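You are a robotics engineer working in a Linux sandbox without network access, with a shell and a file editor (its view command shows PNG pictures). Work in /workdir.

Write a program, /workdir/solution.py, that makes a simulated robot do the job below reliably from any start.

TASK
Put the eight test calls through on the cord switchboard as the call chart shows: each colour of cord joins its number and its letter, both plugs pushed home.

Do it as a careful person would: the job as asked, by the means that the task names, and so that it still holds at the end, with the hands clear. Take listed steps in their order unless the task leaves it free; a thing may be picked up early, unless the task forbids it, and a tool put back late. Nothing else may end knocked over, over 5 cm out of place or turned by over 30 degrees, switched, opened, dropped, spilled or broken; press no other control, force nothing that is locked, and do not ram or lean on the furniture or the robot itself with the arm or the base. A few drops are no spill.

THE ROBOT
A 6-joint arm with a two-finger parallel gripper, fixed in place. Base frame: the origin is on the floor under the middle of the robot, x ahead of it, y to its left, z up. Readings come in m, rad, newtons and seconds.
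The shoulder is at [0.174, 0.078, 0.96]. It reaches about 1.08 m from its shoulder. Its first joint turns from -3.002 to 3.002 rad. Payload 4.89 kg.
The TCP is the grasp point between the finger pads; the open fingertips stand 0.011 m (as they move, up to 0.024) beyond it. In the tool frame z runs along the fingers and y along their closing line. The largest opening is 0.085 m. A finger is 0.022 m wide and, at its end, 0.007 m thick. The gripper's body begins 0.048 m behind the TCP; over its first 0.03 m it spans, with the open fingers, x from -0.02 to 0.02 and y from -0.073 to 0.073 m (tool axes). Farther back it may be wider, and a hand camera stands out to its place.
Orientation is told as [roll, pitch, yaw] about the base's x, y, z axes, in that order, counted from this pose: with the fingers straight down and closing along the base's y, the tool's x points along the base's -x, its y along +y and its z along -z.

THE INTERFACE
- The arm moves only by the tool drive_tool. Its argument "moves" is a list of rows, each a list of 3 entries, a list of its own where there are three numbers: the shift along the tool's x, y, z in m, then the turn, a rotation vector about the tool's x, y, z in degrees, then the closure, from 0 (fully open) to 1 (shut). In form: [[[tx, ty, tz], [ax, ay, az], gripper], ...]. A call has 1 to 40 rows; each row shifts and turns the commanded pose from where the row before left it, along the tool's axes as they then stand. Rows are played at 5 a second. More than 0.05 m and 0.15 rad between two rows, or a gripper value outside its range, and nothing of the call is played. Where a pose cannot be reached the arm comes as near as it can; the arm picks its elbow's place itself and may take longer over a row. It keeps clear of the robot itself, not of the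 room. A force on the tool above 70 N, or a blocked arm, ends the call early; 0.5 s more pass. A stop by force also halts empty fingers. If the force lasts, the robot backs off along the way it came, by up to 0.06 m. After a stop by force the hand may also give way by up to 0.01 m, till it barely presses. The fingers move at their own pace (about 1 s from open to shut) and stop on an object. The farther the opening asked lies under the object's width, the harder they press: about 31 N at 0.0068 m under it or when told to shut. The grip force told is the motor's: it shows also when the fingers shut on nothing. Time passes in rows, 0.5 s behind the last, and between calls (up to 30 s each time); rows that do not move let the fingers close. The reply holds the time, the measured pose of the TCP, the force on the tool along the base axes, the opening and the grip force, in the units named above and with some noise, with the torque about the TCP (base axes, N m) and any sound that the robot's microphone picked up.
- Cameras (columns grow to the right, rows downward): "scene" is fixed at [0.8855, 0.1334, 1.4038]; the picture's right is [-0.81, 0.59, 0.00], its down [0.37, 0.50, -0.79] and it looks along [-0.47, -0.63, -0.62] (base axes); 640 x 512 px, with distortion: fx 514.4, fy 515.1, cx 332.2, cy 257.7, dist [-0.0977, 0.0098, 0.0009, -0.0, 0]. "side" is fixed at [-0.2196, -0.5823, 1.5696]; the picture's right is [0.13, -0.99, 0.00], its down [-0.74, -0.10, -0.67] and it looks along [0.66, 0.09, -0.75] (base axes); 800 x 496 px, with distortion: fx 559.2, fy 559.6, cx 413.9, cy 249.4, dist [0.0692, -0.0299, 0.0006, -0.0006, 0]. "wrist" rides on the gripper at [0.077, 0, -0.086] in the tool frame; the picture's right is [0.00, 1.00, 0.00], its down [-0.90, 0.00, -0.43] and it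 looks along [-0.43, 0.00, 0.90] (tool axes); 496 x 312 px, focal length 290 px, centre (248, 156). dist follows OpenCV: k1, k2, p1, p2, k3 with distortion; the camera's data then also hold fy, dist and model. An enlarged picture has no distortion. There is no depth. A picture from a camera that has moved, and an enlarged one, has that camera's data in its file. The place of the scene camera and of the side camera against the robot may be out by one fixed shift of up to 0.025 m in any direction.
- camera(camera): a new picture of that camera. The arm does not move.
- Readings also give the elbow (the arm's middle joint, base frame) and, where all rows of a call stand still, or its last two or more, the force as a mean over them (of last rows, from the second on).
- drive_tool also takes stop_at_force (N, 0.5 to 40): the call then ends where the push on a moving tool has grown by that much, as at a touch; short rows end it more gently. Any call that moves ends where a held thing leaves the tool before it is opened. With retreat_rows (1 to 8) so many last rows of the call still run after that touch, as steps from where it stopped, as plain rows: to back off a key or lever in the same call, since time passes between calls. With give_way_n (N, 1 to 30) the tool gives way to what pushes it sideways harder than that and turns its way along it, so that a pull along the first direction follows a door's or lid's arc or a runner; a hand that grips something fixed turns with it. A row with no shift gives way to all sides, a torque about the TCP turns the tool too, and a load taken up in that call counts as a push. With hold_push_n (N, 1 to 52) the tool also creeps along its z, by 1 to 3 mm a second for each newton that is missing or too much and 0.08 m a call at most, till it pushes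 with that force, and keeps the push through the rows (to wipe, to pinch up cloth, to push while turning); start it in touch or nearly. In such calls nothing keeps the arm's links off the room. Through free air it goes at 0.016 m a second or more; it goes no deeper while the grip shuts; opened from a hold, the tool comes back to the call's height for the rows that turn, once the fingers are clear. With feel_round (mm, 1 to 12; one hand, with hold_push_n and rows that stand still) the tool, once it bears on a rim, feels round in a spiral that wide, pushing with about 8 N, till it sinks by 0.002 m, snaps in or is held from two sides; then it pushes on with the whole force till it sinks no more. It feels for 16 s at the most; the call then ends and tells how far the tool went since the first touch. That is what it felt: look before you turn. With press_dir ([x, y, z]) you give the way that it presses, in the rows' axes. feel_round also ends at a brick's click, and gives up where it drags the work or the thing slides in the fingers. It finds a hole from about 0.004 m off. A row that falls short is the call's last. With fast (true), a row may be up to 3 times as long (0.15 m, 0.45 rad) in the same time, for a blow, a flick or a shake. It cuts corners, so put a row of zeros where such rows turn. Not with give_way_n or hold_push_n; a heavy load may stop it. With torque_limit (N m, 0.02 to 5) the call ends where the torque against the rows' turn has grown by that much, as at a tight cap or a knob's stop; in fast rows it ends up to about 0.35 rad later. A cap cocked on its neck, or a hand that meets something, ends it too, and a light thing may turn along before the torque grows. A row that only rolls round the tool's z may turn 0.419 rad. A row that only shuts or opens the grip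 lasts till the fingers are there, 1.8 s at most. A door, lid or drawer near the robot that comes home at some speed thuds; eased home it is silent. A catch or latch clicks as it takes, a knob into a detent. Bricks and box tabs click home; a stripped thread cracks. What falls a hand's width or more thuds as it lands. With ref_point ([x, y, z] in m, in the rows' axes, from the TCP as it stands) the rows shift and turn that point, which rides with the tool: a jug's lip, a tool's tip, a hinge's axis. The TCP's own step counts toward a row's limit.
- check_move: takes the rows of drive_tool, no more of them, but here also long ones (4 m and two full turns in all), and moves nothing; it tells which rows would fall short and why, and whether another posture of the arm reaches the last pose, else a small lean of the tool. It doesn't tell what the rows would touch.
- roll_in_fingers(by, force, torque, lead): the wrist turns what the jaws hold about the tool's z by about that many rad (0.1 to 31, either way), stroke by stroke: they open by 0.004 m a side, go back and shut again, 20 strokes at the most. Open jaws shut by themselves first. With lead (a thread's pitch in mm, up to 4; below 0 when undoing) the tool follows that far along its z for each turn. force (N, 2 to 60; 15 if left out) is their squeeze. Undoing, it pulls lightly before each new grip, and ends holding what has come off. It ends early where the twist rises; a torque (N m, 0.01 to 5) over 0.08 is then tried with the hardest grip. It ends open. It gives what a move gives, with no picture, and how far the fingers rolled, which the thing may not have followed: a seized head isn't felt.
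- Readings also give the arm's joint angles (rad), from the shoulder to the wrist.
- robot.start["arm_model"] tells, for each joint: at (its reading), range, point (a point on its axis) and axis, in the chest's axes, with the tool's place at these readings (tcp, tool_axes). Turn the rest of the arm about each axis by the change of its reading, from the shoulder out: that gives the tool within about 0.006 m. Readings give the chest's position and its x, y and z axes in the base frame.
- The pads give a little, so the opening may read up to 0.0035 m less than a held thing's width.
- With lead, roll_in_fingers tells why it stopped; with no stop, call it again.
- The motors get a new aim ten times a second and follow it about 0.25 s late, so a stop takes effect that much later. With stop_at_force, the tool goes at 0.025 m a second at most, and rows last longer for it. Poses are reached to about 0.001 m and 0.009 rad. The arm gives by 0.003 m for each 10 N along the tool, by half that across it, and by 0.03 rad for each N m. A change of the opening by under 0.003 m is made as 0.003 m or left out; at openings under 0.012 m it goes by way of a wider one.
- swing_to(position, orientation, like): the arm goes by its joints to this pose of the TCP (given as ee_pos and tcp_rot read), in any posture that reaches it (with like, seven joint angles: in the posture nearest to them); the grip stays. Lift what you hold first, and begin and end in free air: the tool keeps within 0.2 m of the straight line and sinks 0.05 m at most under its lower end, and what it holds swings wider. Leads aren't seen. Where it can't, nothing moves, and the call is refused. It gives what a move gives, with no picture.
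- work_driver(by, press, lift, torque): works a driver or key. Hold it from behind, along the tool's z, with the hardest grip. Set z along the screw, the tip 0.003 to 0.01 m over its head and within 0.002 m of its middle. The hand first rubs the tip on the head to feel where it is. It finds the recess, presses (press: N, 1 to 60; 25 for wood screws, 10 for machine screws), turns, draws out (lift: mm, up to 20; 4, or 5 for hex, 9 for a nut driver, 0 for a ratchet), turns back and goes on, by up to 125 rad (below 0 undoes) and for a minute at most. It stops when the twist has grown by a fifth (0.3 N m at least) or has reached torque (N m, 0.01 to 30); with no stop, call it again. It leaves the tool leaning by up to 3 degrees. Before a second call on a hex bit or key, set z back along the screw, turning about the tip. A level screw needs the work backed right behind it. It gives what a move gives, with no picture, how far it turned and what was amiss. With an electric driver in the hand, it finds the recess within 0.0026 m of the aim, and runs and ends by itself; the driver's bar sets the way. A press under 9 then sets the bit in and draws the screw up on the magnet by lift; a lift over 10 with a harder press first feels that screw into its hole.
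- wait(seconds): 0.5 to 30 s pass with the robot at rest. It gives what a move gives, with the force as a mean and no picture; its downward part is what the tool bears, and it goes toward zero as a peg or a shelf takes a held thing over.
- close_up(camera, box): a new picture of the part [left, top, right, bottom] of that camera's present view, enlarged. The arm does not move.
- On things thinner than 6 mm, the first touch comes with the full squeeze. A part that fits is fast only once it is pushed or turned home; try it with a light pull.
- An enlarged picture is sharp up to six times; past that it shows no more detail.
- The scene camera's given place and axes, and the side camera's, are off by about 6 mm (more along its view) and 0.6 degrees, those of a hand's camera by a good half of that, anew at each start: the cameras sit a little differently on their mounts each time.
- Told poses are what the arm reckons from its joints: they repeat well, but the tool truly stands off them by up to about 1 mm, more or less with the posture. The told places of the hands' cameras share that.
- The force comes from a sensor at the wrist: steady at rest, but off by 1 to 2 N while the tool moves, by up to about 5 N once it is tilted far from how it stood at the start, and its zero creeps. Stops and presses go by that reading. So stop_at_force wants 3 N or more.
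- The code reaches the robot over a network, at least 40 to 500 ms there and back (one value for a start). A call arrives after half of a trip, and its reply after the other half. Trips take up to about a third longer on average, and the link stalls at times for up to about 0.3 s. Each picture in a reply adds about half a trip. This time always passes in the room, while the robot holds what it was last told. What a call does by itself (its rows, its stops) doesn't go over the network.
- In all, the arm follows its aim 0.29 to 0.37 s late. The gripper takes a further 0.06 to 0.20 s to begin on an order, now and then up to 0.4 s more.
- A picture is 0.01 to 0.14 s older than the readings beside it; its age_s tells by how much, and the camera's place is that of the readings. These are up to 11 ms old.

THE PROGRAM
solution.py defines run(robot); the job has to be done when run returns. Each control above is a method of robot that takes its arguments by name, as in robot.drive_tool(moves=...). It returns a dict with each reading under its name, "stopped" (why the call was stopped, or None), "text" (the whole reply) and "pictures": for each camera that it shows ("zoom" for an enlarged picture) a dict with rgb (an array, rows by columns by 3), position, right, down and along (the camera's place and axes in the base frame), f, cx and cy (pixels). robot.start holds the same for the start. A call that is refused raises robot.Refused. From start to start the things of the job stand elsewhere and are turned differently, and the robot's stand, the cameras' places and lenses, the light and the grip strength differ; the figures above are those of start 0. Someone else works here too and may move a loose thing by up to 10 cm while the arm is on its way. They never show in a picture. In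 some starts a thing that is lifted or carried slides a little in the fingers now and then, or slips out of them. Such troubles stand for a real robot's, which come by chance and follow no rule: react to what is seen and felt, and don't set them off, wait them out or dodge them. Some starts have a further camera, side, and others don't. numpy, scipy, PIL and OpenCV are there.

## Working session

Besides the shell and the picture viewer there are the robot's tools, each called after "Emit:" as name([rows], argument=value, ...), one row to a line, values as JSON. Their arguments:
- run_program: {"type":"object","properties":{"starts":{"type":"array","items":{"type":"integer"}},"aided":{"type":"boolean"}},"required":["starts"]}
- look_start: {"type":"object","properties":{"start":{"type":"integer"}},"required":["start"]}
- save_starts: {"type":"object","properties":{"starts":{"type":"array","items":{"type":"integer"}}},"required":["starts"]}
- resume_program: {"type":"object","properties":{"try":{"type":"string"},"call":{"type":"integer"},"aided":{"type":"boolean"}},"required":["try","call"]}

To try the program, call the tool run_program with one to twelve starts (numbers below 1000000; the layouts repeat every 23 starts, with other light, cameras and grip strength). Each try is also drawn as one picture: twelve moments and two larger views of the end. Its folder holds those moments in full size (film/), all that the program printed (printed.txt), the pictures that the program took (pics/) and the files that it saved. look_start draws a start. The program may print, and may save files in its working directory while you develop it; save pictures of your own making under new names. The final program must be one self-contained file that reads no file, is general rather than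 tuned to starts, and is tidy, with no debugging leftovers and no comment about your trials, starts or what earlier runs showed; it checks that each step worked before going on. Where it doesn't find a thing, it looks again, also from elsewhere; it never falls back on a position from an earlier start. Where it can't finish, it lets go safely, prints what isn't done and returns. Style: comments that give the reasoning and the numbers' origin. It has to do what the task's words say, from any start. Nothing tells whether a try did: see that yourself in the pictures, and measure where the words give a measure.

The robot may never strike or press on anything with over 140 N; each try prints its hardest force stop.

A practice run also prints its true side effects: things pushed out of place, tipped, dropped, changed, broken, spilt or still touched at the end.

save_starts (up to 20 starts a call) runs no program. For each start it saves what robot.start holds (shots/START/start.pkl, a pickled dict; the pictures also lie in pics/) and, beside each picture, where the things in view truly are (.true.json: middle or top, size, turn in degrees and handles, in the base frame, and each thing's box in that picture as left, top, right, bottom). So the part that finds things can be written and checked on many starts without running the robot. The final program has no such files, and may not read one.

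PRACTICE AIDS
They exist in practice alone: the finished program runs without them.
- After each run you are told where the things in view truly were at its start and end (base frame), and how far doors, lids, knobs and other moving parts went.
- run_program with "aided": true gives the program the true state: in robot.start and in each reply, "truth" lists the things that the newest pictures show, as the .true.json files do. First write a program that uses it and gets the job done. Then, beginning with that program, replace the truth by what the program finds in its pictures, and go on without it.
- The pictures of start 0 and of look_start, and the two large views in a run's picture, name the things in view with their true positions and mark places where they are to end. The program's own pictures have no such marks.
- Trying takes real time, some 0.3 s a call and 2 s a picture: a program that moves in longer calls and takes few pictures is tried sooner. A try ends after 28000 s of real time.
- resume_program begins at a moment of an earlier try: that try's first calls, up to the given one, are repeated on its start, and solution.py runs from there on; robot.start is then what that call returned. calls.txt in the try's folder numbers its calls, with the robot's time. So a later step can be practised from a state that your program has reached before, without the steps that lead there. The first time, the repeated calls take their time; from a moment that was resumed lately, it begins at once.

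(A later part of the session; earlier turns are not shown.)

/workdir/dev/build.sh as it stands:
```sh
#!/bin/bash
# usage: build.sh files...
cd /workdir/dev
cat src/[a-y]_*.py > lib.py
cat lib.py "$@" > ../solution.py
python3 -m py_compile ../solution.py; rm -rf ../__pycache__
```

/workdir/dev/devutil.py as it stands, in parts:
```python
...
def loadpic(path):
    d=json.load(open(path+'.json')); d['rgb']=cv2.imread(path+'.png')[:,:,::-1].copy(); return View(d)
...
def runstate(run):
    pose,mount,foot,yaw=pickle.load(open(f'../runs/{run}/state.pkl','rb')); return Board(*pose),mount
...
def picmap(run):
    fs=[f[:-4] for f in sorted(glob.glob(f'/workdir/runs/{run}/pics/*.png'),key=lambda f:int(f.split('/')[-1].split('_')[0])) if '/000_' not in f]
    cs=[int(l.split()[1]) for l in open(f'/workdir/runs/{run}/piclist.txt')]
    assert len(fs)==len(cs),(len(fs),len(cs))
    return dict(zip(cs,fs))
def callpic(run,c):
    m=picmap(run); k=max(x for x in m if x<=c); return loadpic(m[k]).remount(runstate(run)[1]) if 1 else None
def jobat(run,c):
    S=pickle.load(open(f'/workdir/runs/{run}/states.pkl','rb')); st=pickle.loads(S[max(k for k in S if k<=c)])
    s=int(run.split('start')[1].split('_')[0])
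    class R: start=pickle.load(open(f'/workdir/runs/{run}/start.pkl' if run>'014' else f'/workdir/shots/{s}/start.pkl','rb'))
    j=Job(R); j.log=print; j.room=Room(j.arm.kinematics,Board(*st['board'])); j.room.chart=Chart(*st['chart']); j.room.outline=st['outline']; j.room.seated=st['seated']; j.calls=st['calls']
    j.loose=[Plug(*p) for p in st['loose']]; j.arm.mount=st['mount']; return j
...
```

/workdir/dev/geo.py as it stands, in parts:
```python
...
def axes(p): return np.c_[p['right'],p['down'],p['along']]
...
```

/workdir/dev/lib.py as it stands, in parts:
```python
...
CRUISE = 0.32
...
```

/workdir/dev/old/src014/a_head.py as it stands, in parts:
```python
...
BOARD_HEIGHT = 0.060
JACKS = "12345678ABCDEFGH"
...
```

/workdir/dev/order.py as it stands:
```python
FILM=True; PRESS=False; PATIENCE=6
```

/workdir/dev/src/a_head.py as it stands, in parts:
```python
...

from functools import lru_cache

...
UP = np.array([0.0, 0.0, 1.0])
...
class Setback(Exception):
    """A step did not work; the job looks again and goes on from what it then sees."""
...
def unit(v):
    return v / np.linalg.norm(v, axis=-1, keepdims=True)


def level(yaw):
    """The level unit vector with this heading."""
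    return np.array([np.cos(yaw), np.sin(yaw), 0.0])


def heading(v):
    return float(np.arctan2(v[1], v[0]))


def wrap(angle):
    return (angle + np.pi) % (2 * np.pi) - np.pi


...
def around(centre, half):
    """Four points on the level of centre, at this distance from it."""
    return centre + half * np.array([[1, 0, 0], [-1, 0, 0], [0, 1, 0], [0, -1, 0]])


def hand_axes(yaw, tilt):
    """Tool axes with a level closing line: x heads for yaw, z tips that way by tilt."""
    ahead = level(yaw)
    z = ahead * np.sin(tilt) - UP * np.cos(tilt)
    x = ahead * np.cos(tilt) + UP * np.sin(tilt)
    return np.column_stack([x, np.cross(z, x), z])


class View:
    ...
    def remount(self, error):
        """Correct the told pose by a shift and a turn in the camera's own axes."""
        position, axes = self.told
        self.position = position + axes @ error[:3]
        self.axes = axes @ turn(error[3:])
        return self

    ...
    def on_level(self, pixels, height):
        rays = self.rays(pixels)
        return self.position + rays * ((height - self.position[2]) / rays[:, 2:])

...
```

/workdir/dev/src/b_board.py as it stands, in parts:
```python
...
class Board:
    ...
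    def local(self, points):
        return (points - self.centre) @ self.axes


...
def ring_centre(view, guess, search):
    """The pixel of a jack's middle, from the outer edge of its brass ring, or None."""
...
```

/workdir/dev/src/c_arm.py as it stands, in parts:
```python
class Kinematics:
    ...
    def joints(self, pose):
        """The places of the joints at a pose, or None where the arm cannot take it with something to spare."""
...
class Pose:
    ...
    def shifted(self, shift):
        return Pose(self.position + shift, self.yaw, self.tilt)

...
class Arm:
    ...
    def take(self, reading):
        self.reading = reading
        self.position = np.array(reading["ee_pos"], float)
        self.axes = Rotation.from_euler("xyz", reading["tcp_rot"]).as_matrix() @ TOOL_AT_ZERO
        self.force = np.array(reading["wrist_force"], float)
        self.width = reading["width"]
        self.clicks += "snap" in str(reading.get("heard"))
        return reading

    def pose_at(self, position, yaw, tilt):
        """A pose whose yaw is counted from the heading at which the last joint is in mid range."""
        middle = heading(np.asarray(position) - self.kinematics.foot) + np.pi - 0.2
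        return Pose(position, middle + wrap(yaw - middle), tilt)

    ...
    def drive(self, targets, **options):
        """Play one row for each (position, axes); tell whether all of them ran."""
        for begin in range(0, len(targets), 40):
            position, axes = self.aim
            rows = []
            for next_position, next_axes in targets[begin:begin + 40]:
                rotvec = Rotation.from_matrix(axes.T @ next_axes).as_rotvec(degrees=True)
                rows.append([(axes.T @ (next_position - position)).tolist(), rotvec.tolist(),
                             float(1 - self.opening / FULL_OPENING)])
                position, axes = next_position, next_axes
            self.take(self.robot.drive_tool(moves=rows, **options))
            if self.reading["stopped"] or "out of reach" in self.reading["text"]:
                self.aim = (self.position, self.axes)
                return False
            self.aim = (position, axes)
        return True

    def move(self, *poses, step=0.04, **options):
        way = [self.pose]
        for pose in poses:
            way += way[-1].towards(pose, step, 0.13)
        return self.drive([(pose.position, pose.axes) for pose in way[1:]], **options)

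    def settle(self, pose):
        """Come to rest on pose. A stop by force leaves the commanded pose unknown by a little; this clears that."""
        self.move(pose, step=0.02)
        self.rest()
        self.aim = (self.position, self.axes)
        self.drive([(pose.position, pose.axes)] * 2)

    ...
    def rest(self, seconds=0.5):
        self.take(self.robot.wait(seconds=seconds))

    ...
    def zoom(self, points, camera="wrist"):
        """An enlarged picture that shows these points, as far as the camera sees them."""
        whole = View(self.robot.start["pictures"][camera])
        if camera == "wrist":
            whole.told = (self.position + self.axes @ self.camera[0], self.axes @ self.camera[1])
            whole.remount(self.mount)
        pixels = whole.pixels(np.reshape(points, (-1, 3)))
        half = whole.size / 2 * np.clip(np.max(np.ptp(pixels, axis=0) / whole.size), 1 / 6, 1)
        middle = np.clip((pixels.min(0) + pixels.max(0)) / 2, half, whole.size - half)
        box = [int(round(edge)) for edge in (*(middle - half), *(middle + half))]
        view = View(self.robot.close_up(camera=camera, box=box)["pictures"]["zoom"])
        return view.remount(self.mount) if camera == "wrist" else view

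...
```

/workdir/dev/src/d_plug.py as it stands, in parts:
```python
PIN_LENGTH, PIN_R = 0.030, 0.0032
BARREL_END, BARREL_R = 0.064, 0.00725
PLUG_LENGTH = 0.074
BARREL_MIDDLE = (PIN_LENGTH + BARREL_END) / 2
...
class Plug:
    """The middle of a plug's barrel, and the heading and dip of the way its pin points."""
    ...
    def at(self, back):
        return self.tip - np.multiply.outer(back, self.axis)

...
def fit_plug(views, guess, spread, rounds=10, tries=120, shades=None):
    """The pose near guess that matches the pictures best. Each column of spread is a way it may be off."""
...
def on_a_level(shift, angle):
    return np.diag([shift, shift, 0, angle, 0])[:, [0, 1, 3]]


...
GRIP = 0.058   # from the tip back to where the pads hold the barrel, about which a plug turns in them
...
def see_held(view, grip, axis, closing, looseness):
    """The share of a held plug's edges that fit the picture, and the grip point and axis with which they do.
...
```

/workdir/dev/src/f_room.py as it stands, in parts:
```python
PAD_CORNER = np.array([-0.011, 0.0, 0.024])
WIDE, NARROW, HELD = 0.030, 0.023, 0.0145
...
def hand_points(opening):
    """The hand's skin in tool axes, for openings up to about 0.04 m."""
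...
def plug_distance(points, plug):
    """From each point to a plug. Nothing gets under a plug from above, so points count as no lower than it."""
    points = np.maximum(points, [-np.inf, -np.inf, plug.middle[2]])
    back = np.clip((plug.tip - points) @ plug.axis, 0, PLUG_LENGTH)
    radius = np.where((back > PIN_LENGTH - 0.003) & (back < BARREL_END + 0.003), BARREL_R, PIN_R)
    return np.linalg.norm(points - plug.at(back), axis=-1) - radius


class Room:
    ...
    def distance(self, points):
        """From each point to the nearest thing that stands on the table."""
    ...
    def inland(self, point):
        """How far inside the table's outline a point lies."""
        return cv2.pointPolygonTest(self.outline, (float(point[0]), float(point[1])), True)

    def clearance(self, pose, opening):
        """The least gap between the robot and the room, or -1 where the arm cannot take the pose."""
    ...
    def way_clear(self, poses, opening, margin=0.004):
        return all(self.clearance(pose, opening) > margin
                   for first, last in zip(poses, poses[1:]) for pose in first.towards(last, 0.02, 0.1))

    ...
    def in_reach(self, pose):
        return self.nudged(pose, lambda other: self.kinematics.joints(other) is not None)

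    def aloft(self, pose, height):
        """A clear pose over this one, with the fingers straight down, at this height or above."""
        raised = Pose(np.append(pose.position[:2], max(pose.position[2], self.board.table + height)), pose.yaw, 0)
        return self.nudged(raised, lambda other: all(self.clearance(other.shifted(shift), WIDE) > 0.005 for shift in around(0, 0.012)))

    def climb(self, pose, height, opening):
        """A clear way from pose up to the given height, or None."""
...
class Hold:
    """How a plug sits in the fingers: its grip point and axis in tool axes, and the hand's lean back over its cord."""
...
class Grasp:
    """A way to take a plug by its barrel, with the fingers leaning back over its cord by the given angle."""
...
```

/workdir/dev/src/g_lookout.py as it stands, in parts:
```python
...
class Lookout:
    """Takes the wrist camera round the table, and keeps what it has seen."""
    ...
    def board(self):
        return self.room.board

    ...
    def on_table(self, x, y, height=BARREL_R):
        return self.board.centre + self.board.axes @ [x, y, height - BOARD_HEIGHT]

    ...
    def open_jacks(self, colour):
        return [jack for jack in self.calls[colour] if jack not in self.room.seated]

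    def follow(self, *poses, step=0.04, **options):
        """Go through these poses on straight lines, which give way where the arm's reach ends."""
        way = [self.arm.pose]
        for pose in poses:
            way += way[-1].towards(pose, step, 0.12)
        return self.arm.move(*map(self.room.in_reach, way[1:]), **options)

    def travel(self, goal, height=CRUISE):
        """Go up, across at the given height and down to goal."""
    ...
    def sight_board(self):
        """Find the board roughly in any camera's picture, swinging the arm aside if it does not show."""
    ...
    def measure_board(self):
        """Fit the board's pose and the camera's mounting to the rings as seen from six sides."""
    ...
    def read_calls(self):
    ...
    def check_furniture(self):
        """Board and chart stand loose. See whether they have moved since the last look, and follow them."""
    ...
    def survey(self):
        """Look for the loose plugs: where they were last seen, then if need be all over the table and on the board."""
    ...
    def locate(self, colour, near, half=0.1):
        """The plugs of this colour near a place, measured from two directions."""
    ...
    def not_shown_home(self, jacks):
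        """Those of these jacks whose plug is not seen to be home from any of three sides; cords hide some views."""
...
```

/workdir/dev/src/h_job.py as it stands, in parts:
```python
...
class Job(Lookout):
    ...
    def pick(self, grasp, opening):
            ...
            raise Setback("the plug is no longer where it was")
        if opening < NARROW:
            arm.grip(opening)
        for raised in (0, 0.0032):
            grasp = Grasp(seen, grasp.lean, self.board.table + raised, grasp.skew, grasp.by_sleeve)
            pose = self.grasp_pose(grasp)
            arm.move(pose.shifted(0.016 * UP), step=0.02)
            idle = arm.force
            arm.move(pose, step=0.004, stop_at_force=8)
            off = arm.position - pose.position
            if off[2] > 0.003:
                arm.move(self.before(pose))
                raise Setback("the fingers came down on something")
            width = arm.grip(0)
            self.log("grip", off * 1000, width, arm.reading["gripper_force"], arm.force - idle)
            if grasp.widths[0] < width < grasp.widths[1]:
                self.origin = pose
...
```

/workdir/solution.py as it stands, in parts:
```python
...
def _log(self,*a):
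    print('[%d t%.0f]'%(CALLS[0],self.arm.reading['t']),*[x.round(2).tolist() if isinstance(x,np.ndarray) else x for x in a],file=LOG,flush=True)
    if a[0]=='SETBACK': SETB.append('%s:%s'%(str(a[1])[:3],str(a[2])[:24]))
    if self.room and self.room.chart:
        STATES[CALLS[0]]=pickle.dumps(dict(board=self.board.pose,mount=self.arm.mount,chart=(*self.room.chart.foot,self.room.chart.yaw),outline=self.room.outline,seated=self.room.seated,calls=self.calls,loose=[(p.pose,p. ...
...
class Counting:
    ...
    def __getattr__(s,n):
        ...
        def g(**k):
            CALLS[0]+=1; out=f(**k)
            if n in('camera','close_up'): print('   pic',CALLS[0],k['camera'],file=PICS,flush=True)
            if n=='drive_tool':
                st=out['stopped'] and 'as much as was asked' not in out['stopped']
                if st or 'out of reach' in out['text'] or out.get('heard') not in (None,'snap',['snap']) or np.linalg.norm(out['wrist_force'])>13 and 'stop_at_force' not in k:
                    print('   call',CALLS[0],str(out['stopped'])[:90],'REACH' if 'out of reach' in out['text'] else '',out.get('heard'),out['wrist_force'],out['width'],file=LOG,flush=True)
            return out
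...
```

```bash
cd /workdir/dev; rm src/h_job.py; cat > src/h_plan.py <<'E'


# ---------------------------------------------------------------- planning

LEANS = np.radians((14, 20, 28, 35, 45, 50, 55, 60))
BEST_LEAN = np.radians(48)   # halfway: as much room for the hand at the table as at the jack
# A cord whose first plug is seated leaves the other's tip about this far from that jack, at least and at most.
NEAR_REACH, FAR_REACH = 0.20, 0.25


class Planner(Lookout):
    """Chooses grasps, the hand's heading at a jack, and places to lay plugs down."""

    def __init__(self, robot):
        super().__init__(robot)
        self.failures = Counter()   # for each colour, the steps that seated nothing
        self.random = np.random.default_rng(0)

    def grasp_pose(self, grasp):
        return self.arm.pose_at(grasp.position, grasp.yaw, grasp.tilt)

    @staticmethod
    def before(pose):
        """Where the hand waits over a grasp, clear of the plug and with all of it in view."""
        return pose.shifted(0.025 * UP - 0.015 * pose.axes[:, 2])

    def upright(self, hold, tip, yaw):
        """The pose that has the held plug upright, with its tip at this place."""
        tilt = hold.lean - np.pi / 2
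        return self.arm.pose_at(tip - hand_axes(yaw, tilt) @ hold.tip, yaw, tilt)

    def usual_hold(self, lean):
        return Grasp(Plug([0, 0, BARREL_R, 0, 0]), lean, 0).hold

    def fits_at(self, hold, jack, yaw):
        """Whether the hand can come down to the jack, push the plug home, let go and back off."""
        home = self.upright(hold, self.board.jack(jack) - PIN_LENGTH * UP, yaw)
        # While the plug slides in the fingers, the hand goes on for up to 0.01 m.
        return (self.room.kinematics.joints(home.shifted(-0.01 * UP)) is not None
                and all(self.room.clearance(home.shifted(-back * home.axes[:, 2]), RELEASED) > 0.003 for back in (0, 0.03, 0.06))
                and self.room.climb(home.shifted(0.05 * UP), CRUISE, HELD) is not None)

    def seat_yaw(self, hold, jack):
        """The heading for the hand at a jack that is nearest to the board's front, or None."""
        yaws = self.front + np.radians((0, 15, -15, 30, -30, 45, -45, 60, -60, 80, -80))
        return next((yaw for yaw in yaws if self.fits_at(hold, jack, yaw)), None)

    def lean_costs(self, jack):
        """The leans with which a plug can now go into this jack, each with how awkward that is."""
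        yaws = {lean: self.seat_yaw(self.usual_hold(lean), jack) for lean in LEANS}
        return {lean: 6 * abs(lean - BEST_LEAN) + 3 * abs(yaw - self.front) for lean, yaw in yaws.items() if yaw is not None}

    def workable(self, grasp, opening):
        """Whether the hand gets to this grasp without touching the room or another plug."""
        pose = self.grasp_pose(grasp)
        if self.room.clearance(pose, opening) < 0.003:
            return False
        hand = pose.position + hand_points(opening) @ pose.axes.T
        others = [other for other in self.loose if other is not grasp.plug and np.linalg.norm(other.middle - grasp.plug.middle) < 0.15]
        return (all(plug_distance(hand, other).min() > 0.001 for other in others)
                and self.room.way_clear([self.before(pose), pose], opening, 0.002)
                and self.room.climb(self.before(pose), CRUISE, opening) is not None)

    def grasps(self, plugs, lean_costs, skews, by_sleeve=False):
        """Workable (grasp, opening), the best first. Failures shuffle the order, so that none is repeated for ever."""
        shuffle = 1.5 * self.failures[plugs[0].colour]
        options = [(cost + abs(skew) / 5 + 0.3 * rank + narrow + shuffle * self.random.random(), lean, skew, rank, narrow)
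                   for lean, cost in lean_costs.items() for skew in skews for rank in range(len(plugs)) for narrow in (0, 1)]
        for _, lean, skew, rank, narrow in sorted(options):
            floor = self.room.floor(plugs[rank].middle)
            grasp = Grasp(plugs[rank], lean, floor + 0.002 * (floor > self.board.table), np.radians(skew), by_sleeve)
            if narrow < len(grasp.openings) and self.workable(grasp, grasp.openings[narrow]):
                yield grasp, grasp.openings[narrow]

    def direct_grasp(self, plugs, jack):
        """A (grasp, opening) from which one of the plugs can go straight into the jack, or None."""
        return next((choice for choice in self.grasps(plugs, self.lean_costs(jack), (0, 8, -8, 15, -15))
                     if self.seat_yaw(choice[0].hold, jack) is not None), None)

    def any_grasp(self, plugs):
        """A (grasp, opening) that is good enough to move one of the plugs, or None."""
        leans = {np.radians(lean): abs(abs(lean) - 20) / 15 for lean in (20, -20, 35, -35, 8, -8, 50, -50)}
        return next(chain(self.grasps(plugs, leans, (0, 12, -12, 25, -25)),
                          self.grasps(plugs, leans, (0, 12, -12, 25, -25), by_sleeve=True),
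                          self.grasps(plugs, leans, (35, -35))), None)

    @staticmethod
    def elbow_room(plug, others):
        """The least gap between a lying plug and other loose plugs with the first stretch of their cords."""
        line = plug.at(np.linspace(0, 0.09, 7))
        return min([np.linalg.norm(line[:, None] - other.at(np.linspace(0, 0.24, 17)), axis=-1).min() for other in others], default=1)

    def handiness(self, plug, costs):
        """From 0 to 1: how surely a plug laid here, which may roll and turn a little, can be taken to a jack with these leans."""
        astray = [Plug(plug.pose + [*(0.02 * level(plug.yaw + way * np.pi / 2)), turned, 0])
                  for way, turned in enumerate((0, 0.15, 0, -0.15))]
        return np.mean([next((1 - 0.05 * costs[lean] for lean in sorted(costs, key=costs.get)
                              if self.room.clearance(self.grasp_pose(Grasp(other, lean, self.board.table)), WIDE) > 0.003), 0)
                        for other in astray])

    def landing(self, colour, first, second):
        """(merit, plug): where a cord's far plug is best laid down, if the jack first is served before second."""
        self.room.seated[first] = colour
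        costs = self.lean_costs(second)
        options, others = [], [plug for plug in self.loose if plug.colour != colour]
        for yaw in self.board.yaw + np.radians(np.arange(0, 360, 5)):
            places = [self.board.jack(first) - (BOARD_HEIGHT - BARREL_R) * UP + (reach - BARREL_MIDDLE) * level(yaw)
                      for reach in (NEAR_REACH, FAR_REACH)]
            near, far = (Plug([*place, yaw, 0], colour) for place in places)
            # The dangling plug swings by a few cm, and nothing could be done about one that left the table.
            merit = (np.clip(self.room.inland(far.tip) / 0.12, 0, 1) * np.clip(self.room.distance(np.array(places)).min() / 0.07, 0, 1)
                     * min(0.5 + min(self.elbow_room(plug, others) for plug in (near, far)) / 0.08, 1))
            if merit > 0.05:
                merit *= 0.3 + 0.35 * (self.handiness(near, costs) + self.handiness(far, costs))
            options.append((merit + 0.05 * min(self.room.inland(far.tip), 0.2), far))
        del self.room.seated[first]
        return max(options, key=lambda option: option[0])

    def parking(self, grasp, jack):
        """The pose in which to lay down a plug that is held this way, so that it can then be taken to the jack."""
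        plug, costs = grasp.plug, self.lean_costs(jack)
        others = [other for other in self.loose if other is not plug]
        tethers = [self.board.jack(name) for name in self.calls[plug.colour] if name in self.room.seated]
        options = []
        for x, y in product(np.arange(-0.46, 0.47, 0.02), np.arange(-0.24, 0.13, 0.02)):
            place = self.on_table(x, y)
            shift = place - plug.middle
            if np.linalg.norm(shift) > 0.025 and self.room.inland(place) > 0.07 and self.room.distance(place) > 0.035:
                # Pushed backwards, a cord would curl up round its plug.
                cost = np.linalg.norm(shift) + 0.5 * max(0, -shift @ plug.axis) + 0.02 * self.failures[plug.colour] * self.random.random()
                options += [(cost + 0.07 * abs(swing), *place, plug.yaw + swing) for swing in 0.35 * np.arange(-4, 5)]
        best, best_pose = np.inf, None
        for cost, *place in sorted(options):
            if cost > best:
                break
            moved = Plug([*place, 0])
            cords = [(moved.at(PLUG_LENGTH) - hole) * [1, 1, 0] for hole in tethers]
            if self.room.distance(moved.at(np.array([0, 0.09]))).min() < 0.025 or any(np.linalg.norm(cord) > FAR_REACH - 0.04 for cord in cords):
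                continue
            # A seated cord is springy and would turn the plug back into line with itself.
            cost += sum(0.1 * abs(wrap(heading(cord) - moved.yaw)) for cord in cords) + 5 * max(0, 0.045 - self.elbow_room(moved, others))
            pose = self.grasp_pose(Grasp(moved, grasp.lean, self.board.table, 0, grasp.by_sleeve))
            if cost < best and self.room.clearance(pose, WIDE) > 0.004:
                cost += 0.5 * (1 - self.handiness(moved, costs))
                if cost < best:
                    best, best_pose, laid = cost, pose, moved
        if best_pose is None:
            raise Setback("no free place on the table")
        return best_pose, Plug(laid.pose, plug.colour)

    def urgency(self, colour):
        """Sorts the cords: begun ones first, then those that lie on top and those on their jack's side of the board.

        Among these the jack nearest the middle comes first: its far plug has the least room and needs the freest board."""
        place = self.board.local(self.board.jack(self.calls[colour][0]))[0]
        sides = [self.board.local(plug.middle)[0] for plug in self.loose if plug.colour == colour]
        return (self.failures[colour] // TURN, len(self.open_jacks(colour)), not sides, colour not in self.free,
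                place * sum(sides) < 0, abs(place))
E
cat > src/i_job.py <<'E'


# ---------------------------------------------------------------- handling

HANG = 0.34        # with one plug's tip this high, the other just dangles clear of the table
SNAG = 12          # N; a cord's own pull is under 1 N, but the reading drifts by up to 7 N as the hand turns
TURN = 4           # after so many failures with one cord the others get their turn
PATIENCE = 24      # and after so many it is given up
# Where to try for the jack, ahead and aside in mm. Its mouth takes a pin from 2.5 mm off.
TAPS = ((0, 0), (0, 0), (3, 0), (-3, 0), (0, 3), (0, -3), (6, 0), (-6, 0))


class Job(Planner):
    """Makes the moves and checks each."""

    def __init__(self, robot):
        super().__init__(robot)
        self.origin = None      # where the plug in the fingers was taken
        self.proud = set()      # jacks whose plug would not go home

    def carry(self, *poses, step=0.025, **options):
        width = self.arm.width
        if not self.follow(*poses, step=step, **options):
            raise Setback("the plug left the fingers or its cord was caught")
        if self.arm.width < width - 0.002:
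            raise Setback("the plug slid out of the pads")

    def lift(self, height):
        """Raise the held plug. Near seated cords, whose loops could catch on the hand, that is done by feel."""
        here = self.arm.pose
        way = self.room.climb(here, height, HELD) or [here, self.before(here), self.room.aloft(here, height)]
        near = any(np.linalg.norm(self.board.jack(jack) - here.position) < 0.22 for jack in self.room.seated)
        self.carry(*way[1:], **({"stop_at_force": SNAG} if near else {}))

    def pick(self, grasp, opening):
        """Take hold of a plug after a last look at it, and tell how it then sits in the fingers."""
        arm, plug = self.arm, grasp.plug
        arm.opening = max(opening, NARROW)
        self.travel(self.before(self.grasp_pose(grasp)))
        arm.settle(arm.pose)
        seen = fit_plug([arm.zoom(plug.at(np.array([-0.015, 0.085])))], plug, on_a_level(0.0025, 0.05))
        self.log("pregrasp", (seen.middle - plug.middle) * 1000, "%.1f q %.2f" % (np.degrees(seen.yaw - plug.yaw), seen.quality))
        if seen.quality < 0.35:
            raise Setback("the plug is no longer where it was")
        if opening < NARROW:
            arm.grip(opening)
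        # A grip that is too wide by a cord's thickness has caught one that lies under the plug: try above it.
        for raised in (0, 0.0032):
            grasp = Grasp(seen, grasp.lean, self.room.floor(seen.middle) + raised, grasp.skew, grasp.by_sleeve)
            pose = self.grasp_pose(grasp)
            arm.move(pose.shifted(0.016 * UP), step=0.02)
            arm.move(pose, step=0.004, stop_at_force=8)
            if arm.position[2] > pose.position[2] + 0.003:
                self.log("  high", (arm.position - pose.position) * 1000)
                arm.move(self.before(pose))
                raise Setback("the fingers came down on something")
            width = arm.grip(0)
            self.log("grip", width, arm.reading["gripper_force"])
            if grasp.widths[0] < width < grasp.widths[1]:
                self.origin = pose
                return grasp.hold
            arm.grip(opening)
            arm.move(self.before(pose))
            if not 0 < width - grasp.widths[1] < 0.005:
                break
        raise Setback("the fingers did not close on the plug alone")

    def lay_down(self, pose):
        self.origin = None
        self.arm.move(self.before(pose), pose.shifted(0.001 * UP), step=0.005, stop_at_force=SNAG)
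        self.arm.grip(NARROW)
        self.arm.move(self.before(self.arm.pose), step=0.02)

    def let_go(self):
        """Put what is still in the fingers back where it came from, and open them."""
        if self.origin and self.arm.width > 0.002:
            with suppress(Setback):
                if np.linalg.norm(self.arm.position[:2] - self.origin.position[:2]) > 0.1:
                    self.travel(self.origin.shifted(0.06 * UP), 0.25)
            self.lay_down(self.origin)
        self.origin = None
        self.arm.grip(WIDE)

    def gauge(self, planned, hold, jack, yaw):
        """The hold as a picture now shows it, and that picture. A plug may have slid or nodded on the way."""
        arm = self.arm
        tail, tip = arm.position + (hold.grip + np.outer([-0.017, GRIP + 0.015], hold.axis)) @ arm.axes.T
        view = arm.zoom(np.vstack([tail, around(tip, 0.012)]))
        surest = 0.65
        for guess, looseness in ((hold, 1), (planned, 1), (planned, 2)):
            share, grip, axis = see_held(view, arm.position + arm.axes @ guess.grip, arm.axes @ guess.axis, arm.axes[:, 1], looseness)
            self.shares.append(round(share, 2))  # dev
            if share - 0.05 * (looseness - 1) > surest:
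                surest, hold = share, Hold((grip - arm.position) @ arm.axes, axis @ arm.axes, hold.lean)
            if surest > 0.75:
                break
        # The hand makes up for a nod of over 3 degrees if it has the room.
        nodded = Hold(hold.grip, hold.axis, np.arctan2(hold.axis[2], hold.axis[0]))
        self.log_gauge(planned, hold, jack)  # dev
        return nodded if abs(nodded.lean - hold.lean) > 0.05 and self.fits_at(nodded, jack, yaw) else hold, view

    def enter(self, planned, jack, yaw):
        """Get the pin into the jack; return the pose at which its tip is level with the board."""
        arm, hole = self.arm, self.board.jack(jack)
        # First in free air, for lower down other cords may hide the plug.
        hold, _ = self.gauge(planned, planned, jack, yaw)
        for ahead, aside in TAPS:
            arm.settle(self.upright(hold, hole + 0.015 * UP, yaw))
            if arm.width < HELD - 0.003:
                raise Setback("the plug slid out of the pads")
            hold, view = self.gauge(planned, hold, jack, yaw)
            # The ring in the same picture takes out the errors that both share; a grazing view of it is useless.
            ring = ring_centre(view, hole, 0.005) if unit(view.position - hole)[2] > 0.35 else None
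            if ring is not None:
                hole = view.on_level(ring, self.board.top)[0]
            mouth = self.upright(hold, hole + 0.001 * (ahead * level(yaw) + aside * level(yaw + np.pi / 2)), yaw)
            # Once the tip is in, bringing the fingers over the hole straightens a slanting plug.
            lined = mouth.shifted(GRIP * (mouth.axes @ hold.axis) * [1, 1, 0])
            arm.move(mouth.shifted(0.006 * UP), mouth.shifted(-0.004 * UP), lined.shifted(-0.012 * UP), step=0.0025, stop_at_force=7)
            sunk = mouth.position[2] - arm.position[2]
            self.log("enter" if sunk > 0.006 else "MISS", round(sunk * 1000, 1), "ring", None if ring is None else (self.board.axes.T @ (hole - self.board.jack(jack)) * 1000)[:2])
            if sunk > 0.006:
                return lined
            arm.move(arm.pose.shifted(0.01 * UP), step=0.01)
        arm.move(arm.pose.shifted(0.06 * UP))
        raise Setback("the pin does not find the jack")

    def seat(self, hold, colour, jack, yaw):
        arm = self.arm
        mouth = self.enter(hold, jack, yaw)
        clicks = arm.clicks
        # The pads slide down the barrel at about 20 N, so the push aims well beyond home.
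        arm.move(mouth.shifted(-(PIN_LENGTH + 0.016) * UP), step=0.005, stop_at_force=35)
        self.log("push", round((mouth.position[2] - arm.position[2]) * 1000, 1), round(arm.force[2]), arm.reading.get("heard"))
        arm.move(mouth.shifted((arm.position[2] - mouth.position[2]) * UP))
        arm.grip(RELEASED)
        self.origin = None
        self.room.seated[jack] = colour
        self.back_off()
        if arm.clicks == clicks:
            self.make_sure([jack])
            if jack not in self.room.seated:
                raise Setback("the plug did not stay in its jack")

    def back_off(self):
        """Leave along the fingers, so that the cord slips out from between them."""
        self.follow(self.arm.pose.shifted(-0.09 * self.arm.pose.axes[:, 2]), step=0.02)

    def press_home(self, jack):
        """Push on a barrel's rear with the fingertips, which lie round the cord without pinching it.

        Tells how much higher they stopped than on a plug that is home."""
        arm, hold = self.arm, self.usual_hold(np.radians(55))
        yaw, tilt = self.seat_yaw(hold, jack) or self.front, hold.lean - np.pi / 2
        rear = self.board.jack(jack) + (BARREL_END - PIN_LENGTH) * UP
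        home = arm.pose_at(rear - hand_axes(yaw, tilt) @ (PAD_CORNER * [-1, 1, 1]), yaw, tilt)
        arm.opening = RELEASED
        self.travel(self.room.in_reach(home.shifted(0.016 * UP - 0.06 * home.axes[:, 2])), 0.25)
        for _ in range(3):
            clicks = arm.clicks
            arm.settle(home.shifted(0.016 * UP))
            arm.grip(0.0085)
            arm.move(home.shifted(-0.015 * UP), step=0.005, stop_at_force=40)
            high = 0 if arm.clicks > clicks else arm.position[2] - home.position[2]
            self.log("PRESS", jack, self.board.axes.T @ (arm.position - home.position) * 1000, arm.reading.get("heard"), arm.width)
            arm.move(arm.pose.shifted(0.004 * UP))
            arm.grip(RELEASED)
            if high < 0.002:
                break
        self.back_off()
        return high

    def make_sure(self, jacks):
        """Press on the plugs that are not seen to be home. A jack where the fingers meet none is open again."""
        self.proud -= set(jacks)
        for jack in self.not_shown_home(jacks):
            high = self.press_home(jack)
            if high < -0.008:
                del self.room.seated[jack]
            elif high > 0.002 and self.not_shown_home([jack]):
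                self.proud.add(jack)

    def first_plug(self, grasp, opening, jack, landing):
        """Seat a cord's first plug, laying the other down at landing on the way."""
        hold = self.pick(grasp, opening)
        yaw = self.seat_yaw(hold, jack) or self.seat_yaw(grasp.hold, jack)

        def over(point, height):
            return self.upright(hold, np.append(point[:2], self.board.table + height), yaw)

        # The cord leaves the upright plug on the side away from the hand and hangs down 0.03 m from it.
        source, start, hole = grasp.plug.at(0.08), landing.tip + 0.03 * level(yaw), self.board.jack(jack)
        way = [over(source, HANG)]
        if self.room.distance(np.linspace(source, start, 20)).min() < 0.04:
            way += [over(source, HANG + 0.17), over(start, HANG + 0.17)]   # the dangling plug has to clear board and loops
        self.lift(0.22)
        self.carry(*way, over(start, HANG))
        self.arm.rest(1.5)
        # Sinking while it moves off lays the far plug down with its tail to the jack. The lower, the less it is dragged.
        height = 0.14 if self.room.seated else 0.10
        self.carry(over(start, 0.28), over(0.75 * start + 0.25 * hole, 0.19), over(0.3 * start + 0.7 * hole, height),
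                   over(hole, height), step=0.02)
        self.loose = [plug for plug in self.loose if plug.colour != landing.colour] + [landing]
        self.seat(hold, landing.colour, jack, yaw)

    def second_plug(self, grasp, opening, jack):
        hold = self.pick(grasp, opening)
        yaw = self.seat_yaw(hold, jack) or self.seat_yaw(grasp.hold, jack)
        self.lift(0.22)
        self.carry(self.upright(hold, self.board.jack(jack) + 0.13 * UP, yaw))
        self.seat(hold, grasp.plug.colour, jack, yaw)
        self.loose.remove(grasp.plug)

    def fetch(self, grasp, opening, jack):
        """Lay a plug that cannot be taken straight to its jack where it can be."""
        down, laid = self.parking(grasp, jack)
        self.log("fetch to", self.board.local(laid.tip)[:2], round(np.degrees(wrap(laid.yaw - self.board.yaw))))
        self.pick(grasp, opening)
        height = 0.15 if self.room.distance(np.linspace(grasp.plug.middle, laid.middle, 10)).min() < 0.03 else 0.06
        self.lift(height)
        self.carry(self.room.aloft(down, height), stop_at_force=SNAG)
        self.lay_down(down)
        self.loose = [plug for plug in self.loose if plug is not grasp.plug] + [laid]

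    def step(self, colour):
        """Bring this colour's call one step further; tell whether a plug was seated."""
        known = sorted((plug.middle for plug in self.loose if plug.colour == colour), key=lambda spot: self.board.local(spot)[1])
        if known and np.linalg.norm(known[0] - known[-1]) > 0.1:
            known = [known[self.failures[colour] % 2]]
        plugs = self.locate(colour, np.mean(known, axis=0)) if known else []
        self.log("located", colour, [(self.board.local(p.tip)[:2].round(3).tolist(), round(np.degrees(wrap(p.yaw - self.board.yaw))), round(np.degrees(p.dip))) for p in plugs])
        if not plugs:
            self.survey()
            raise Setback(f"no loose {colour} plug in sight")
        plugs.sort(key=lambda plug: self.board.local(plug.middle)[1])
        jacks = self.open_jacks(colour)
        plans = [(1, None, jacks[0])]
        if len(jacks) == 2:
            # Either jack may be served first. The letters' row is the easier for the second plug, hence the bonus.
            plans = [(merit + bonus, landing, first) for first, second, bonus in ((*jacks, 0.05), (*jacks[::-1], 0))
                     for merit, landing in [self.landing(colour, first, second)]]
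            plans.sort(key=lambda plan: -plan[0])
            self.log("plans", [(p[2], round(p[0], 2), self.board.local(p[1].tip)[:2].round(2).tolist()) for p in plans])
        for merit, landing, jack in plans:
            direct = self.direct_grasp(plugs, jack) if merit > plans[0][0] - 0.15 else None
            if direct:
                self.log("direct", jack, np.degrees([direct[0].lean, direct[0].skew]), direct[1])
                if landing:
                    self.first_plug(*direct, jack, landing)
                else:
                    self.second_plug(*direct, jack)
                return True
        other = self.any_grasp(plugs[::-1])
        if other is None:
            raise Setback(f"no way to take hold of a {colour} plug")
        self.log("fetch", np.degrees([other[0].lean, other[0].skew]), other[1], "SLEEVE" * other[0].by_sleeve)
        self.fetch(*other, plans[0][2])
        return False

    def connect(self):
        """Work until every call is through or given up, and the inspection finds nothing undone."""
        colour = None
        for _ in range(2 * len(JACKS) + len(self.calls) * PATIENCE):
            pending = [name for name in self.calls if self.open_jacks(name) and self.failures[name] < PATIENCE]
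            seated = False
            try:
                self.check_furniture()
                if not pending:
                    count = len(self.room.seated)
                    self.make_sure(list(self.room.seated))
                    if len(self.room.seated) == count:
                        return
                    continue
                if colour not in pending:
                    self.survey()
                    colour = min(pending, key=self.urgency)
                seated = self.step(colour)
            except (Setback, self.arm.robot.Refused, np.linalg.LinAlgError) as setback:
                self.log("SETBACK", colour, setback)
                self.film(self.board.centre, 0.45)
                self.let_go()
            if not seated:
                self.failures[colour] += 1
                colour = colour if self.failures[colour] % TURN else None

    def prepare(self):
        """Find board and chart and read the calls; tell whether that worked in one of three goes."""
        for _ in range(3):
            try:
                self.sight_board()
                self.measure_board()
                self.read_calls()
                return True
            except Setback as setback:
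                print(f"Looking again: {setback}.")
        return False


def run(robot):
    job = Job(robot)
    if not job.prepare():
        print("Not done: no call is put through, as the switchboard or its chart could not be made out.")
        return
    job.connect()
    job.let_go()
    with suppress(Setback):
        job.travel(job.room.aloft(job.arm.pose, CRUISE))
    undone = [f"{colour} {number}-{letter}" for colour, (number, letter) in job.calls.items()
              if job.open_jacks(colour) or job.proud & {number, letter}]
    print(f"Not done: {', '.join(undone)}." if undone else "All eight calls are put through.")
E
sed -i 's/^from functools import lru_cache/from collections import Counter\nfrom contextlib import suppress\nfrom functools import lru_cache\nfrom itertools import chain, product/' src/a_head.py
sed -i 's/^WIDE, NARROW, HELD = .*/WIDE, NARROW, RELEASED, HELD = 0.030, 0.023, 0.024, 0.0145/' src/f_room.py
cat > dbg.py <<'E'

import pickle, time, traceback
np.set_printoptions(precision=2,suppress=True,linewidth=200)
LOG=open('log.txt','w'); CALLS=[0]; SETB=[]; TRUTH=[None]; CNT=Counter()
def _log(self,*a):
    print('[%d t%.0f]'%(CALLS[0],self.arm.reading['t']),*[x.round(2).tolist() if isinstance(x,np.ndarray) else x for x in a],file=LOG,flush=True)
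    if a[0]=='SETBACK': SETB.append('%s:%s'%(str(a[1])[:3],str(a[2]).replace('the ','')[:16]))
    if a[0] in('MISS','PRESS','fetch'): CNT[a[0]]+=1
    if self.room and self.room.chart:
        STATES[CALLS[0]]=pickle.dumps(dict(board=self.board.pose,mount=self.arm.mount,chart=(*self.room.chart.foot,self.room.chart.yaw),outline=self.room.outline,seated=self.room.seated,calls=self.calls,loose=[(p.pose,p.colour) for p in self.loose]))
STATES={}
Lookout.log=_log
Job.shares=[]
def _lg(self,planned,hold,jack):
    arm=self.arm; tip=arm.position+arm.axes@hold.tip; mid=tip-0.037*arm.axes@hold.axis; t=''
    for th in TRUTH[0] or []:
        if 'plug' in th['name'] and np.linalg.norm(np.array(th['centre'])-mid)<0.015: t=('true',(arm.axes.T@(np.array(th['centre'])-mid)*1000).round(1).tolist())
    self.log('  gauge',Job.shares[:],arm.axes@(hold.tip-planned.tip)@self.board.axes*1000,'nod %.1f'%np.degrees(np.arctan2(hold.axis[2],hold.axis[0])-planned.lean),*t); Job.shares.clear()
Job.log_gauge=_lg
def _film(self,X,half=0.25):
    if FILM:
        self.arm.zoom(np.vstack([around(X,half),X+UP*half*0.6,X-UP*half*0.4]),'scene')
Lookout.film=_film
class Counting:
    def __init__(s,r): s.r=r; s.start=r.start; s.Refused=r.Refused; s.pics={}
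    def __getattr__(s,n):
        f=getattr(s.r,n)
        def g(**k):
            CALLS[0]+=1; out=f(**k)
            if n in('camera','close_up'): print('   pic',CALLS[0],k['camera'],file=PICS,flush=True); TRUTH[0]=out.get('truth')
            if n=='drive_tool':
                st=out['stopped'] and 'as much as was asked' not in out['stopped']
                if st or 'out of reach' in out['text'] or out.get('heard') not in (None,'snap',['snap']) or np.linalg.norm(out['wrist_force'])>13 and 'stop_at_force' not in k:
                    print('   call',CALLS[0],str(out['stopped'])[:90],'REACH' if 'out of reach' in out['text'] else '',out.get('heard'),out['wrist_force'],out['width'],file=LOG,flush=True)
            return out
        return g
PICS=open('piclist.txt','w')
_run=run; JOBS=[]; _init=Job.__init__
def _i(self,r): _init(self,r); JOBS.append(self)
Job.__init__=_i
def run(robot):
    pickle.dump({k:v for k,v in robot.start.items() if k!='truth'},open('start.pkl','wb'))
    try: _run(Counting(robot))
    except Exception: traceback.print_exc(limit=-3)
    finally:
        pickle.dump(STATES,open('states.pkl','wb')); job=JOBS[0]
        print(len(job.room.seated),'t%.0f'%job.arm.reading['t'],dict(CNT),len(SETB),SETB[:5])
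E
echo "FILM=True; PATIENCE=8" > order.py; ./build.sh order.py dbg.py
python3 - <<'E'
s=open('/workdir/dev/devutil.py').read()
s=s.replace("j.calls=st['calls']","j.calls=st['calls'] or dict(red='1C',blue='2A',yellow='3F',green='4B',white='5H',orange='6D',purple='7E',black='8G')")
s=s.replace("return loadpic(m[k]).remount(runstate(run)[1]) if 1 else None","return loadpic(m[k]).remount(jobat(run,c).arm.mount)")
open('/workdir/dev/devutil.py','w').write(s)
E
cat > t38.py <<'E'
from devutil import *
import re,time
# replay the planning of run 014's fetch cases and the centre cords
for s in (26,27,28,30,31,34,35,39):
    run=f'014_start{s}'; L=open(f'../runs/{run}/log.txt').read().split('\n'); seen=set()
    for k,l in enumerate(L):
        if ' located ' in l and '[(' in l:
            c=int(l[1:].split()[0]); col=l.split()[3]; j=jobat(run,c); plugs=[p for p in j.loose if p.colour==col]; jacks=j.open_jacks(col)
            was=L[k+1].split()[2]
            if not plugs or (col,len(jacks),was) in seen: continue
            seen.add((col,len(jacks),was)); t0=time.time(); out=''
            if len(jacks)==2 and col in('green','white'):
                for a,b in (jacks,jacks[::-1]):
                    m,p=j.landing(col,a,b); out+=' %s %.2f %s'%(a,m,j.board.local(p.tip)[:2].round(2))
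            if was!='direct':
                d=j.direct_grasp(plugs,jacks[0]); out+=' was %s now '%was
                if d: out+='direct %s'%np.degrees([d[0].lean,d[0].skew])
                else:
                    o=j.any_grasp(plugs)
                    if o:
                        try: p=j.parking(o[0],jacks[0])[1]; out+='fetch %s%s %s,%d > %s,%d'%(np.degrees([o[0].lean,o[0].skew]),'S'*o[0].by_sleeve,j.board.local(o[0].plug.tip)[:2].round(2),np.degrees(wrap(o[0].plug.yaw-j.board.yaw)),j.board.local(p.tip)[:2].round(2),np.degrees(wrap(p.yaw-j.board.yaw)))
                        except Setback as e: out+=str(e)
                    else: out+='NONE'
            if out: print(s,c,col[:3],len(jacks),out,'%.0fs'%(time.time()-t0))
E
python3 t38.py
```

```text
26 65 ora 1  was fetch now direct [20. 15.] 0s
26 257 whi 2  5 0.61 [-0.21 -0.2 ] H 0.31 [-0.37 -0.05] 1s
26 312 yel 2  was fetch now fetch [-20.   0.] [-0.24 -0.14],-2 > [-0.22 -0.06],-22 1s
26 401 yel 1  was fetch now fetch [-20.   0.] [ 0.25 -0.04],25 > [ 0.31 -0.02],4 1s
26 516 gre 2  4 0.22 [-0.18 -0.18] B 0.48 [ 0.35 -0.01] 1s
27 99 whi 2  5 0.55 [ 0.17 -0.2 ] H 0.55 [-0.39 -0.01] 1s
27 124 whi 1  was fetch now fetch [-35.   0.] [-0.18 -0.23],-155 > [-0.15 -0.24],-175 1s
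27 175 pur 2  was fetch now fetch [35.  0.]S [0.21 0.05],-157 > [ 0.24 -0.04],-157 0s
28 41 gre 2  4 0.77 [ 0.13 -0.26] B 0.83 [0.35 0.04] 1s
28 65 gre 1  was fetch now fetch [-20. -12.] [ 0.23 -0.19],-16 > [ 0.2  -0.21],-16 0s
28 232 whi 2  5 0.93 [ 0.12 -0.24] H 0.32 [-0.38  0.1 ] 1s
28 257 whi 1  was fetch now direct [14. 15.] 0s
30 41 ora 2  was fetch now direct [14.  0.] 0s
30 225 whi 2  5 0.64 [ 0.17 -0.2 ] H 0.26 [-0.33 -0.13] 1s
30 250 whi 1  was fetch now fetch [-20.   0.] [-0.25 -0.05],164 > [-0.29 -0.08],-175 0s
30 314 yel 2  was fetch now fetch [-20.   0.] [-0.12 -0.18],4 > [ 0.01 -0.19],-15 1s
30 437 gre 2  4 0.57 [ 0.2  -0.21] B 0.29 [0.35 0.06] 1s
30 461 gre 1  was fetch now fetch [-20.   0.] [ 0.23 -0.11],-5 > [ 0.25 -0.16],-5 0s
30 638 pur 2  was fetch now fetch [-35.   0.] [ 0.22 -0.07],-120 > [ 0.22 -0.09],-140 0s
31 41 gre 2  4 0.79 [ 0.08 -0.28] B 0.63 [ 0.35 -0.01] 1s
31 155 ora 2  was fetch now direct [ 28. -15.] 0s
31 334 yel 2  was fetch now fetch [-20.   0.] [-0.15 -0.12],27 > [-0.2  -0.13],-33 1s
31 494 whi 2  5 0.95 [ 0.1  -0.25] H 0.31 [-0.39  0.01] 1s
31 519 whi 1  was fetch now fetch [-20.   0.] [-0.25 -0.06],164 > [-0.29 -0.05],164 1s
34 41 gre 2  4 0.62 [-0.12 -0.24] B 0.71 [0.35 0.04] 1s
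34 213 whi 2  5 0.49 [ 0.11 -0.25] H 0.41 [-0.39  0.06] was fetch now fetch [-20.   0.] [ 0.24 -0.17],153 > [ 0.21 -0.08],173 2s
34 230 whi 2  5 0.49 [ 0.11 -0.25] H 0.41 [-0.39  0.06] 1s
34 256 whi 1  was fetch now fetch [ 20. -12.]S [-0.22 -0.16],-164 > [-0.29 -0.13],-164 0s
34 291 whi 1  was SETBACK now NONE 0s
34 403 yel 2  was fetch now fetch [-20.   0.] [-0.13 -0.2 ],16 > [-0.05 -0.2 ],-3 0s
35 41 ora 2  was fetch now direct [ 35. -15.] 0s
35 82 ora 1  was fetch now direct [28.  8.] 0s
35 131 gre 2  4 0.17 [-0.2  -0.16] B 0.54 [0.35 0.01] 1s
35 155 gre 1  was fetch now NONE 0s
35 306 blu 1  was SETBACK now NONE 0s
39 41 gre 2  4 0.41 [-0.16 -0.21] B 0.60 [0.35 0.06] 1s
39 65 gre 1  was fetch now fetch [-20.   0.] [ 0.26 -0.11],0 > [ 0.29 -0.1 ],0 0s
39 174 whi 2  5 0.48 [-0.16 -0.24] H 0.78 [-0.37 -0.05] was fetch now fetch [-20. -25.] [ 0.21 -0.19],-164 > [ 0.19 -0.13],-164 1s
39 191 whi 2  5 0.48 [-0.16 -0.24] H 0.78 [-0.37 -0.05] 1s
39 386 yel 1  was fetch now fetch [-20.   0.] [ 0.26 -0.02],43 > [ 0.31 -0.04],3 0s
39 478 red 2  was fetch now fetch [20. 25.] [-0.23 -0.04],31 > [-0.21 -0.01],11 0s
39 544 ora 2  was fetch now fetch [-20.   0.]S [-0.22 -0.14],14 > [-0.21 -0.06],-5 0s
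```

Emit:
run_program(starts=[35,27], aided=true)

```text
start 35: the program ran to its end; ended at 1274 s after 665 calls; force stops 0; side effects: none; picture: runs/020_start35/film.png
truly, at the start (base frame, m): red patch cord middle [0.131, -0.786, 0.743]; red patch plug middle [0.201, -0.684, 0.747], turned -46.0 degrees; red patch plug middle [0.232, -0.716, 0.747], turned 136.0 degrees; blue patch cord middle [0.709, -0.316, 0.743]; blue patch plug middle [0.606, -0.385, 0.747], turned 134.0 degrees; blue patch plug middle [0.637, -0.417, 0.747], turned 135.0 degrees; yellow patch cord middle [0.305, -0.9, 0.743]; yellow patch plug middle [0.418, -0.849, 0.747], turned 104.0 degrees; yellow patch plug middle [0.429, -0.892, 0.747], turned -76.0 degrees; green patch cord middle [0.53, -0.31, 0.743]; green patch plug middle [0.425, -0.349, 0.747], turned -77.0 degrees; green patch plug middle [0.435, -0.392, 0.747], turned 103.0 degrees; white patch cord middle [0.77, -0.382, 0.743]; white patch plug middle [0.666, -0.45, 0.747], turned -47.0 degrees; white patch plug middle [0.697, -0.482, 0.747], turned 134.0 degrees; orange patch cord middle [0.176, -0.89, 0.743]
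truly, at the end (base frame, m): red patch cord middle [0.514, -0.557, 0.863]; red patch plug middle [0.447, -0.507, 0.807], turned 44.0 degrees; red patch plug middle [0.553, -0.499, 0.807], turned -45.0 degrees; blue patch cord middle [0.564, -0.498, 0.82]; blue patch plug middle [0.503, -0.45, 0.807], turned 45.0 degrees; blue patch plug middle [0.524, -0.527, 0.807], turned 136.0 degrees; yellow patch cord middle [0.448, -0.624, 0.868]; yellow patch plug middle [0.496, -0.556, 0.807], turned -45.0 degrees; yellow patch plug middle [0.362, -0.592, 0.807], turned -97.0 degrees; green patch cord middle [0.519, -0.526, 0.829]; green patch plug middle [0.475, -0.478, 0.807], turned 137.0 degrees; green patch plug middle [0.468, -0.584, 0.807], turned 169.0 degrees; white patch cord middle [0.401, -0.682, 0.847]; white patch plug middle [0.306, -0.649, 0.807], turned 64.0 degrees; white patch plug middle [0.44, -0.613, 0.807], turned 133.0 degrees; orange patch cord middle [0.464, -0.6, 0.83]
All eight calls are put through.
16 t1274 {'fetch': 3, 'MISS': 1, 'PRESS': 2} 4 ['yel:no way to take h', 'yel:no way to take h', 'yel:no way to take h', 'yel:no way to take h']

start 27: the program ran to its end; ended at 2012 s after 874 calls; force stops 0; side effects: none; picture: runs/020_start27/film.png
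truly, at the start (base frame, m): red patch cord middle [0.175, -0.71, 0.744]; red patch plug middle [0.217, -0.593, 0.747], turned -29.0 degrees; red patch plug middle [0.254, -0.615, 0.747], turned -35.0 degrees; blue patch cord middle [0.751, -0.227, 0.743]; blue patch plug middle [0.647, -0.293, 0.747], turned 133.0 degrees; blue patch plug middle [0.677, -0.325, 0.747], turned 133.0 degrees; yellow patch cord middle [0.343, -0.692, 0.743]; yellow patch plug middle [0.43, -0.601, 0.747], turned 110.0 degrees; yellow patch plug middle [0.445, -0.642, 0.747], turned -70.0 degrees; green patch cord middle [0.627, -0.077, 0.745]; green patch plug middle [0.528, -0.151, 0.747], turned 136.0 degrees; green patch plug middle [0.546, -0.167, 0.747], turned 130.0 degrees; white patch cord middle [0.813, -0.261, 0.743]; white patch plug middle [0.714, -0.335, 0.747], turned -44.0 degrees; white patch plug middle [0.745, -0.365, 0.747], turned 137.0 degrees; orange patch cord middle [0.21, -0.717, 0.745]
truly, at the end (base frame, m): red patch cord middle [0.497, -0.409, 0.825]; red patch plug middle [0.441, -0.357, 0.807], turned 36.0 degrees; red patch plug middle [0.547, -0.364, 0.807], turned -54.0 degrees; blue patch cord middle [0.565, -0.354, 0.824]; blue patch plug middle [0.515, -0.388, 0.807], turned 132.0 degrees; blue patch plug middle [0.504, -0.309, 0.807], turned -142.0 degrees; yellow patch cord middle [0.391, -0.379, 0.846]; yellow patch plug middle [0.345, -0.43, 0.807], turned 63.0 degrees; yellow patch plug middle [0.484, -0.413, 0.811], turned -52.0 degrees; green patch cord middle [0.409, -0.403, 0.854]; green patch plug middle [0.472, -0.333, 0.807], turned 120.0 degrees; green patch plug middle [0.452, -0.437, 0.807], turned -70.0 degrees; white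 patch cord middle [0.36, -0.512, 0.827]; white patch plug middle [0.282, -0.479, 0.807], turned 38.0 degrees; white patch plug middle [0.42, -0.461, 0.807], turned 123.0 degrees; orange patch cord middle [0.447, -0.467, 0.84]
All eight calls are put through.
16 t2012 {'fetch': 9, 'PRESS': 3} 2 ['ora:no loose orange ', 'gre:fingers did not ']
```

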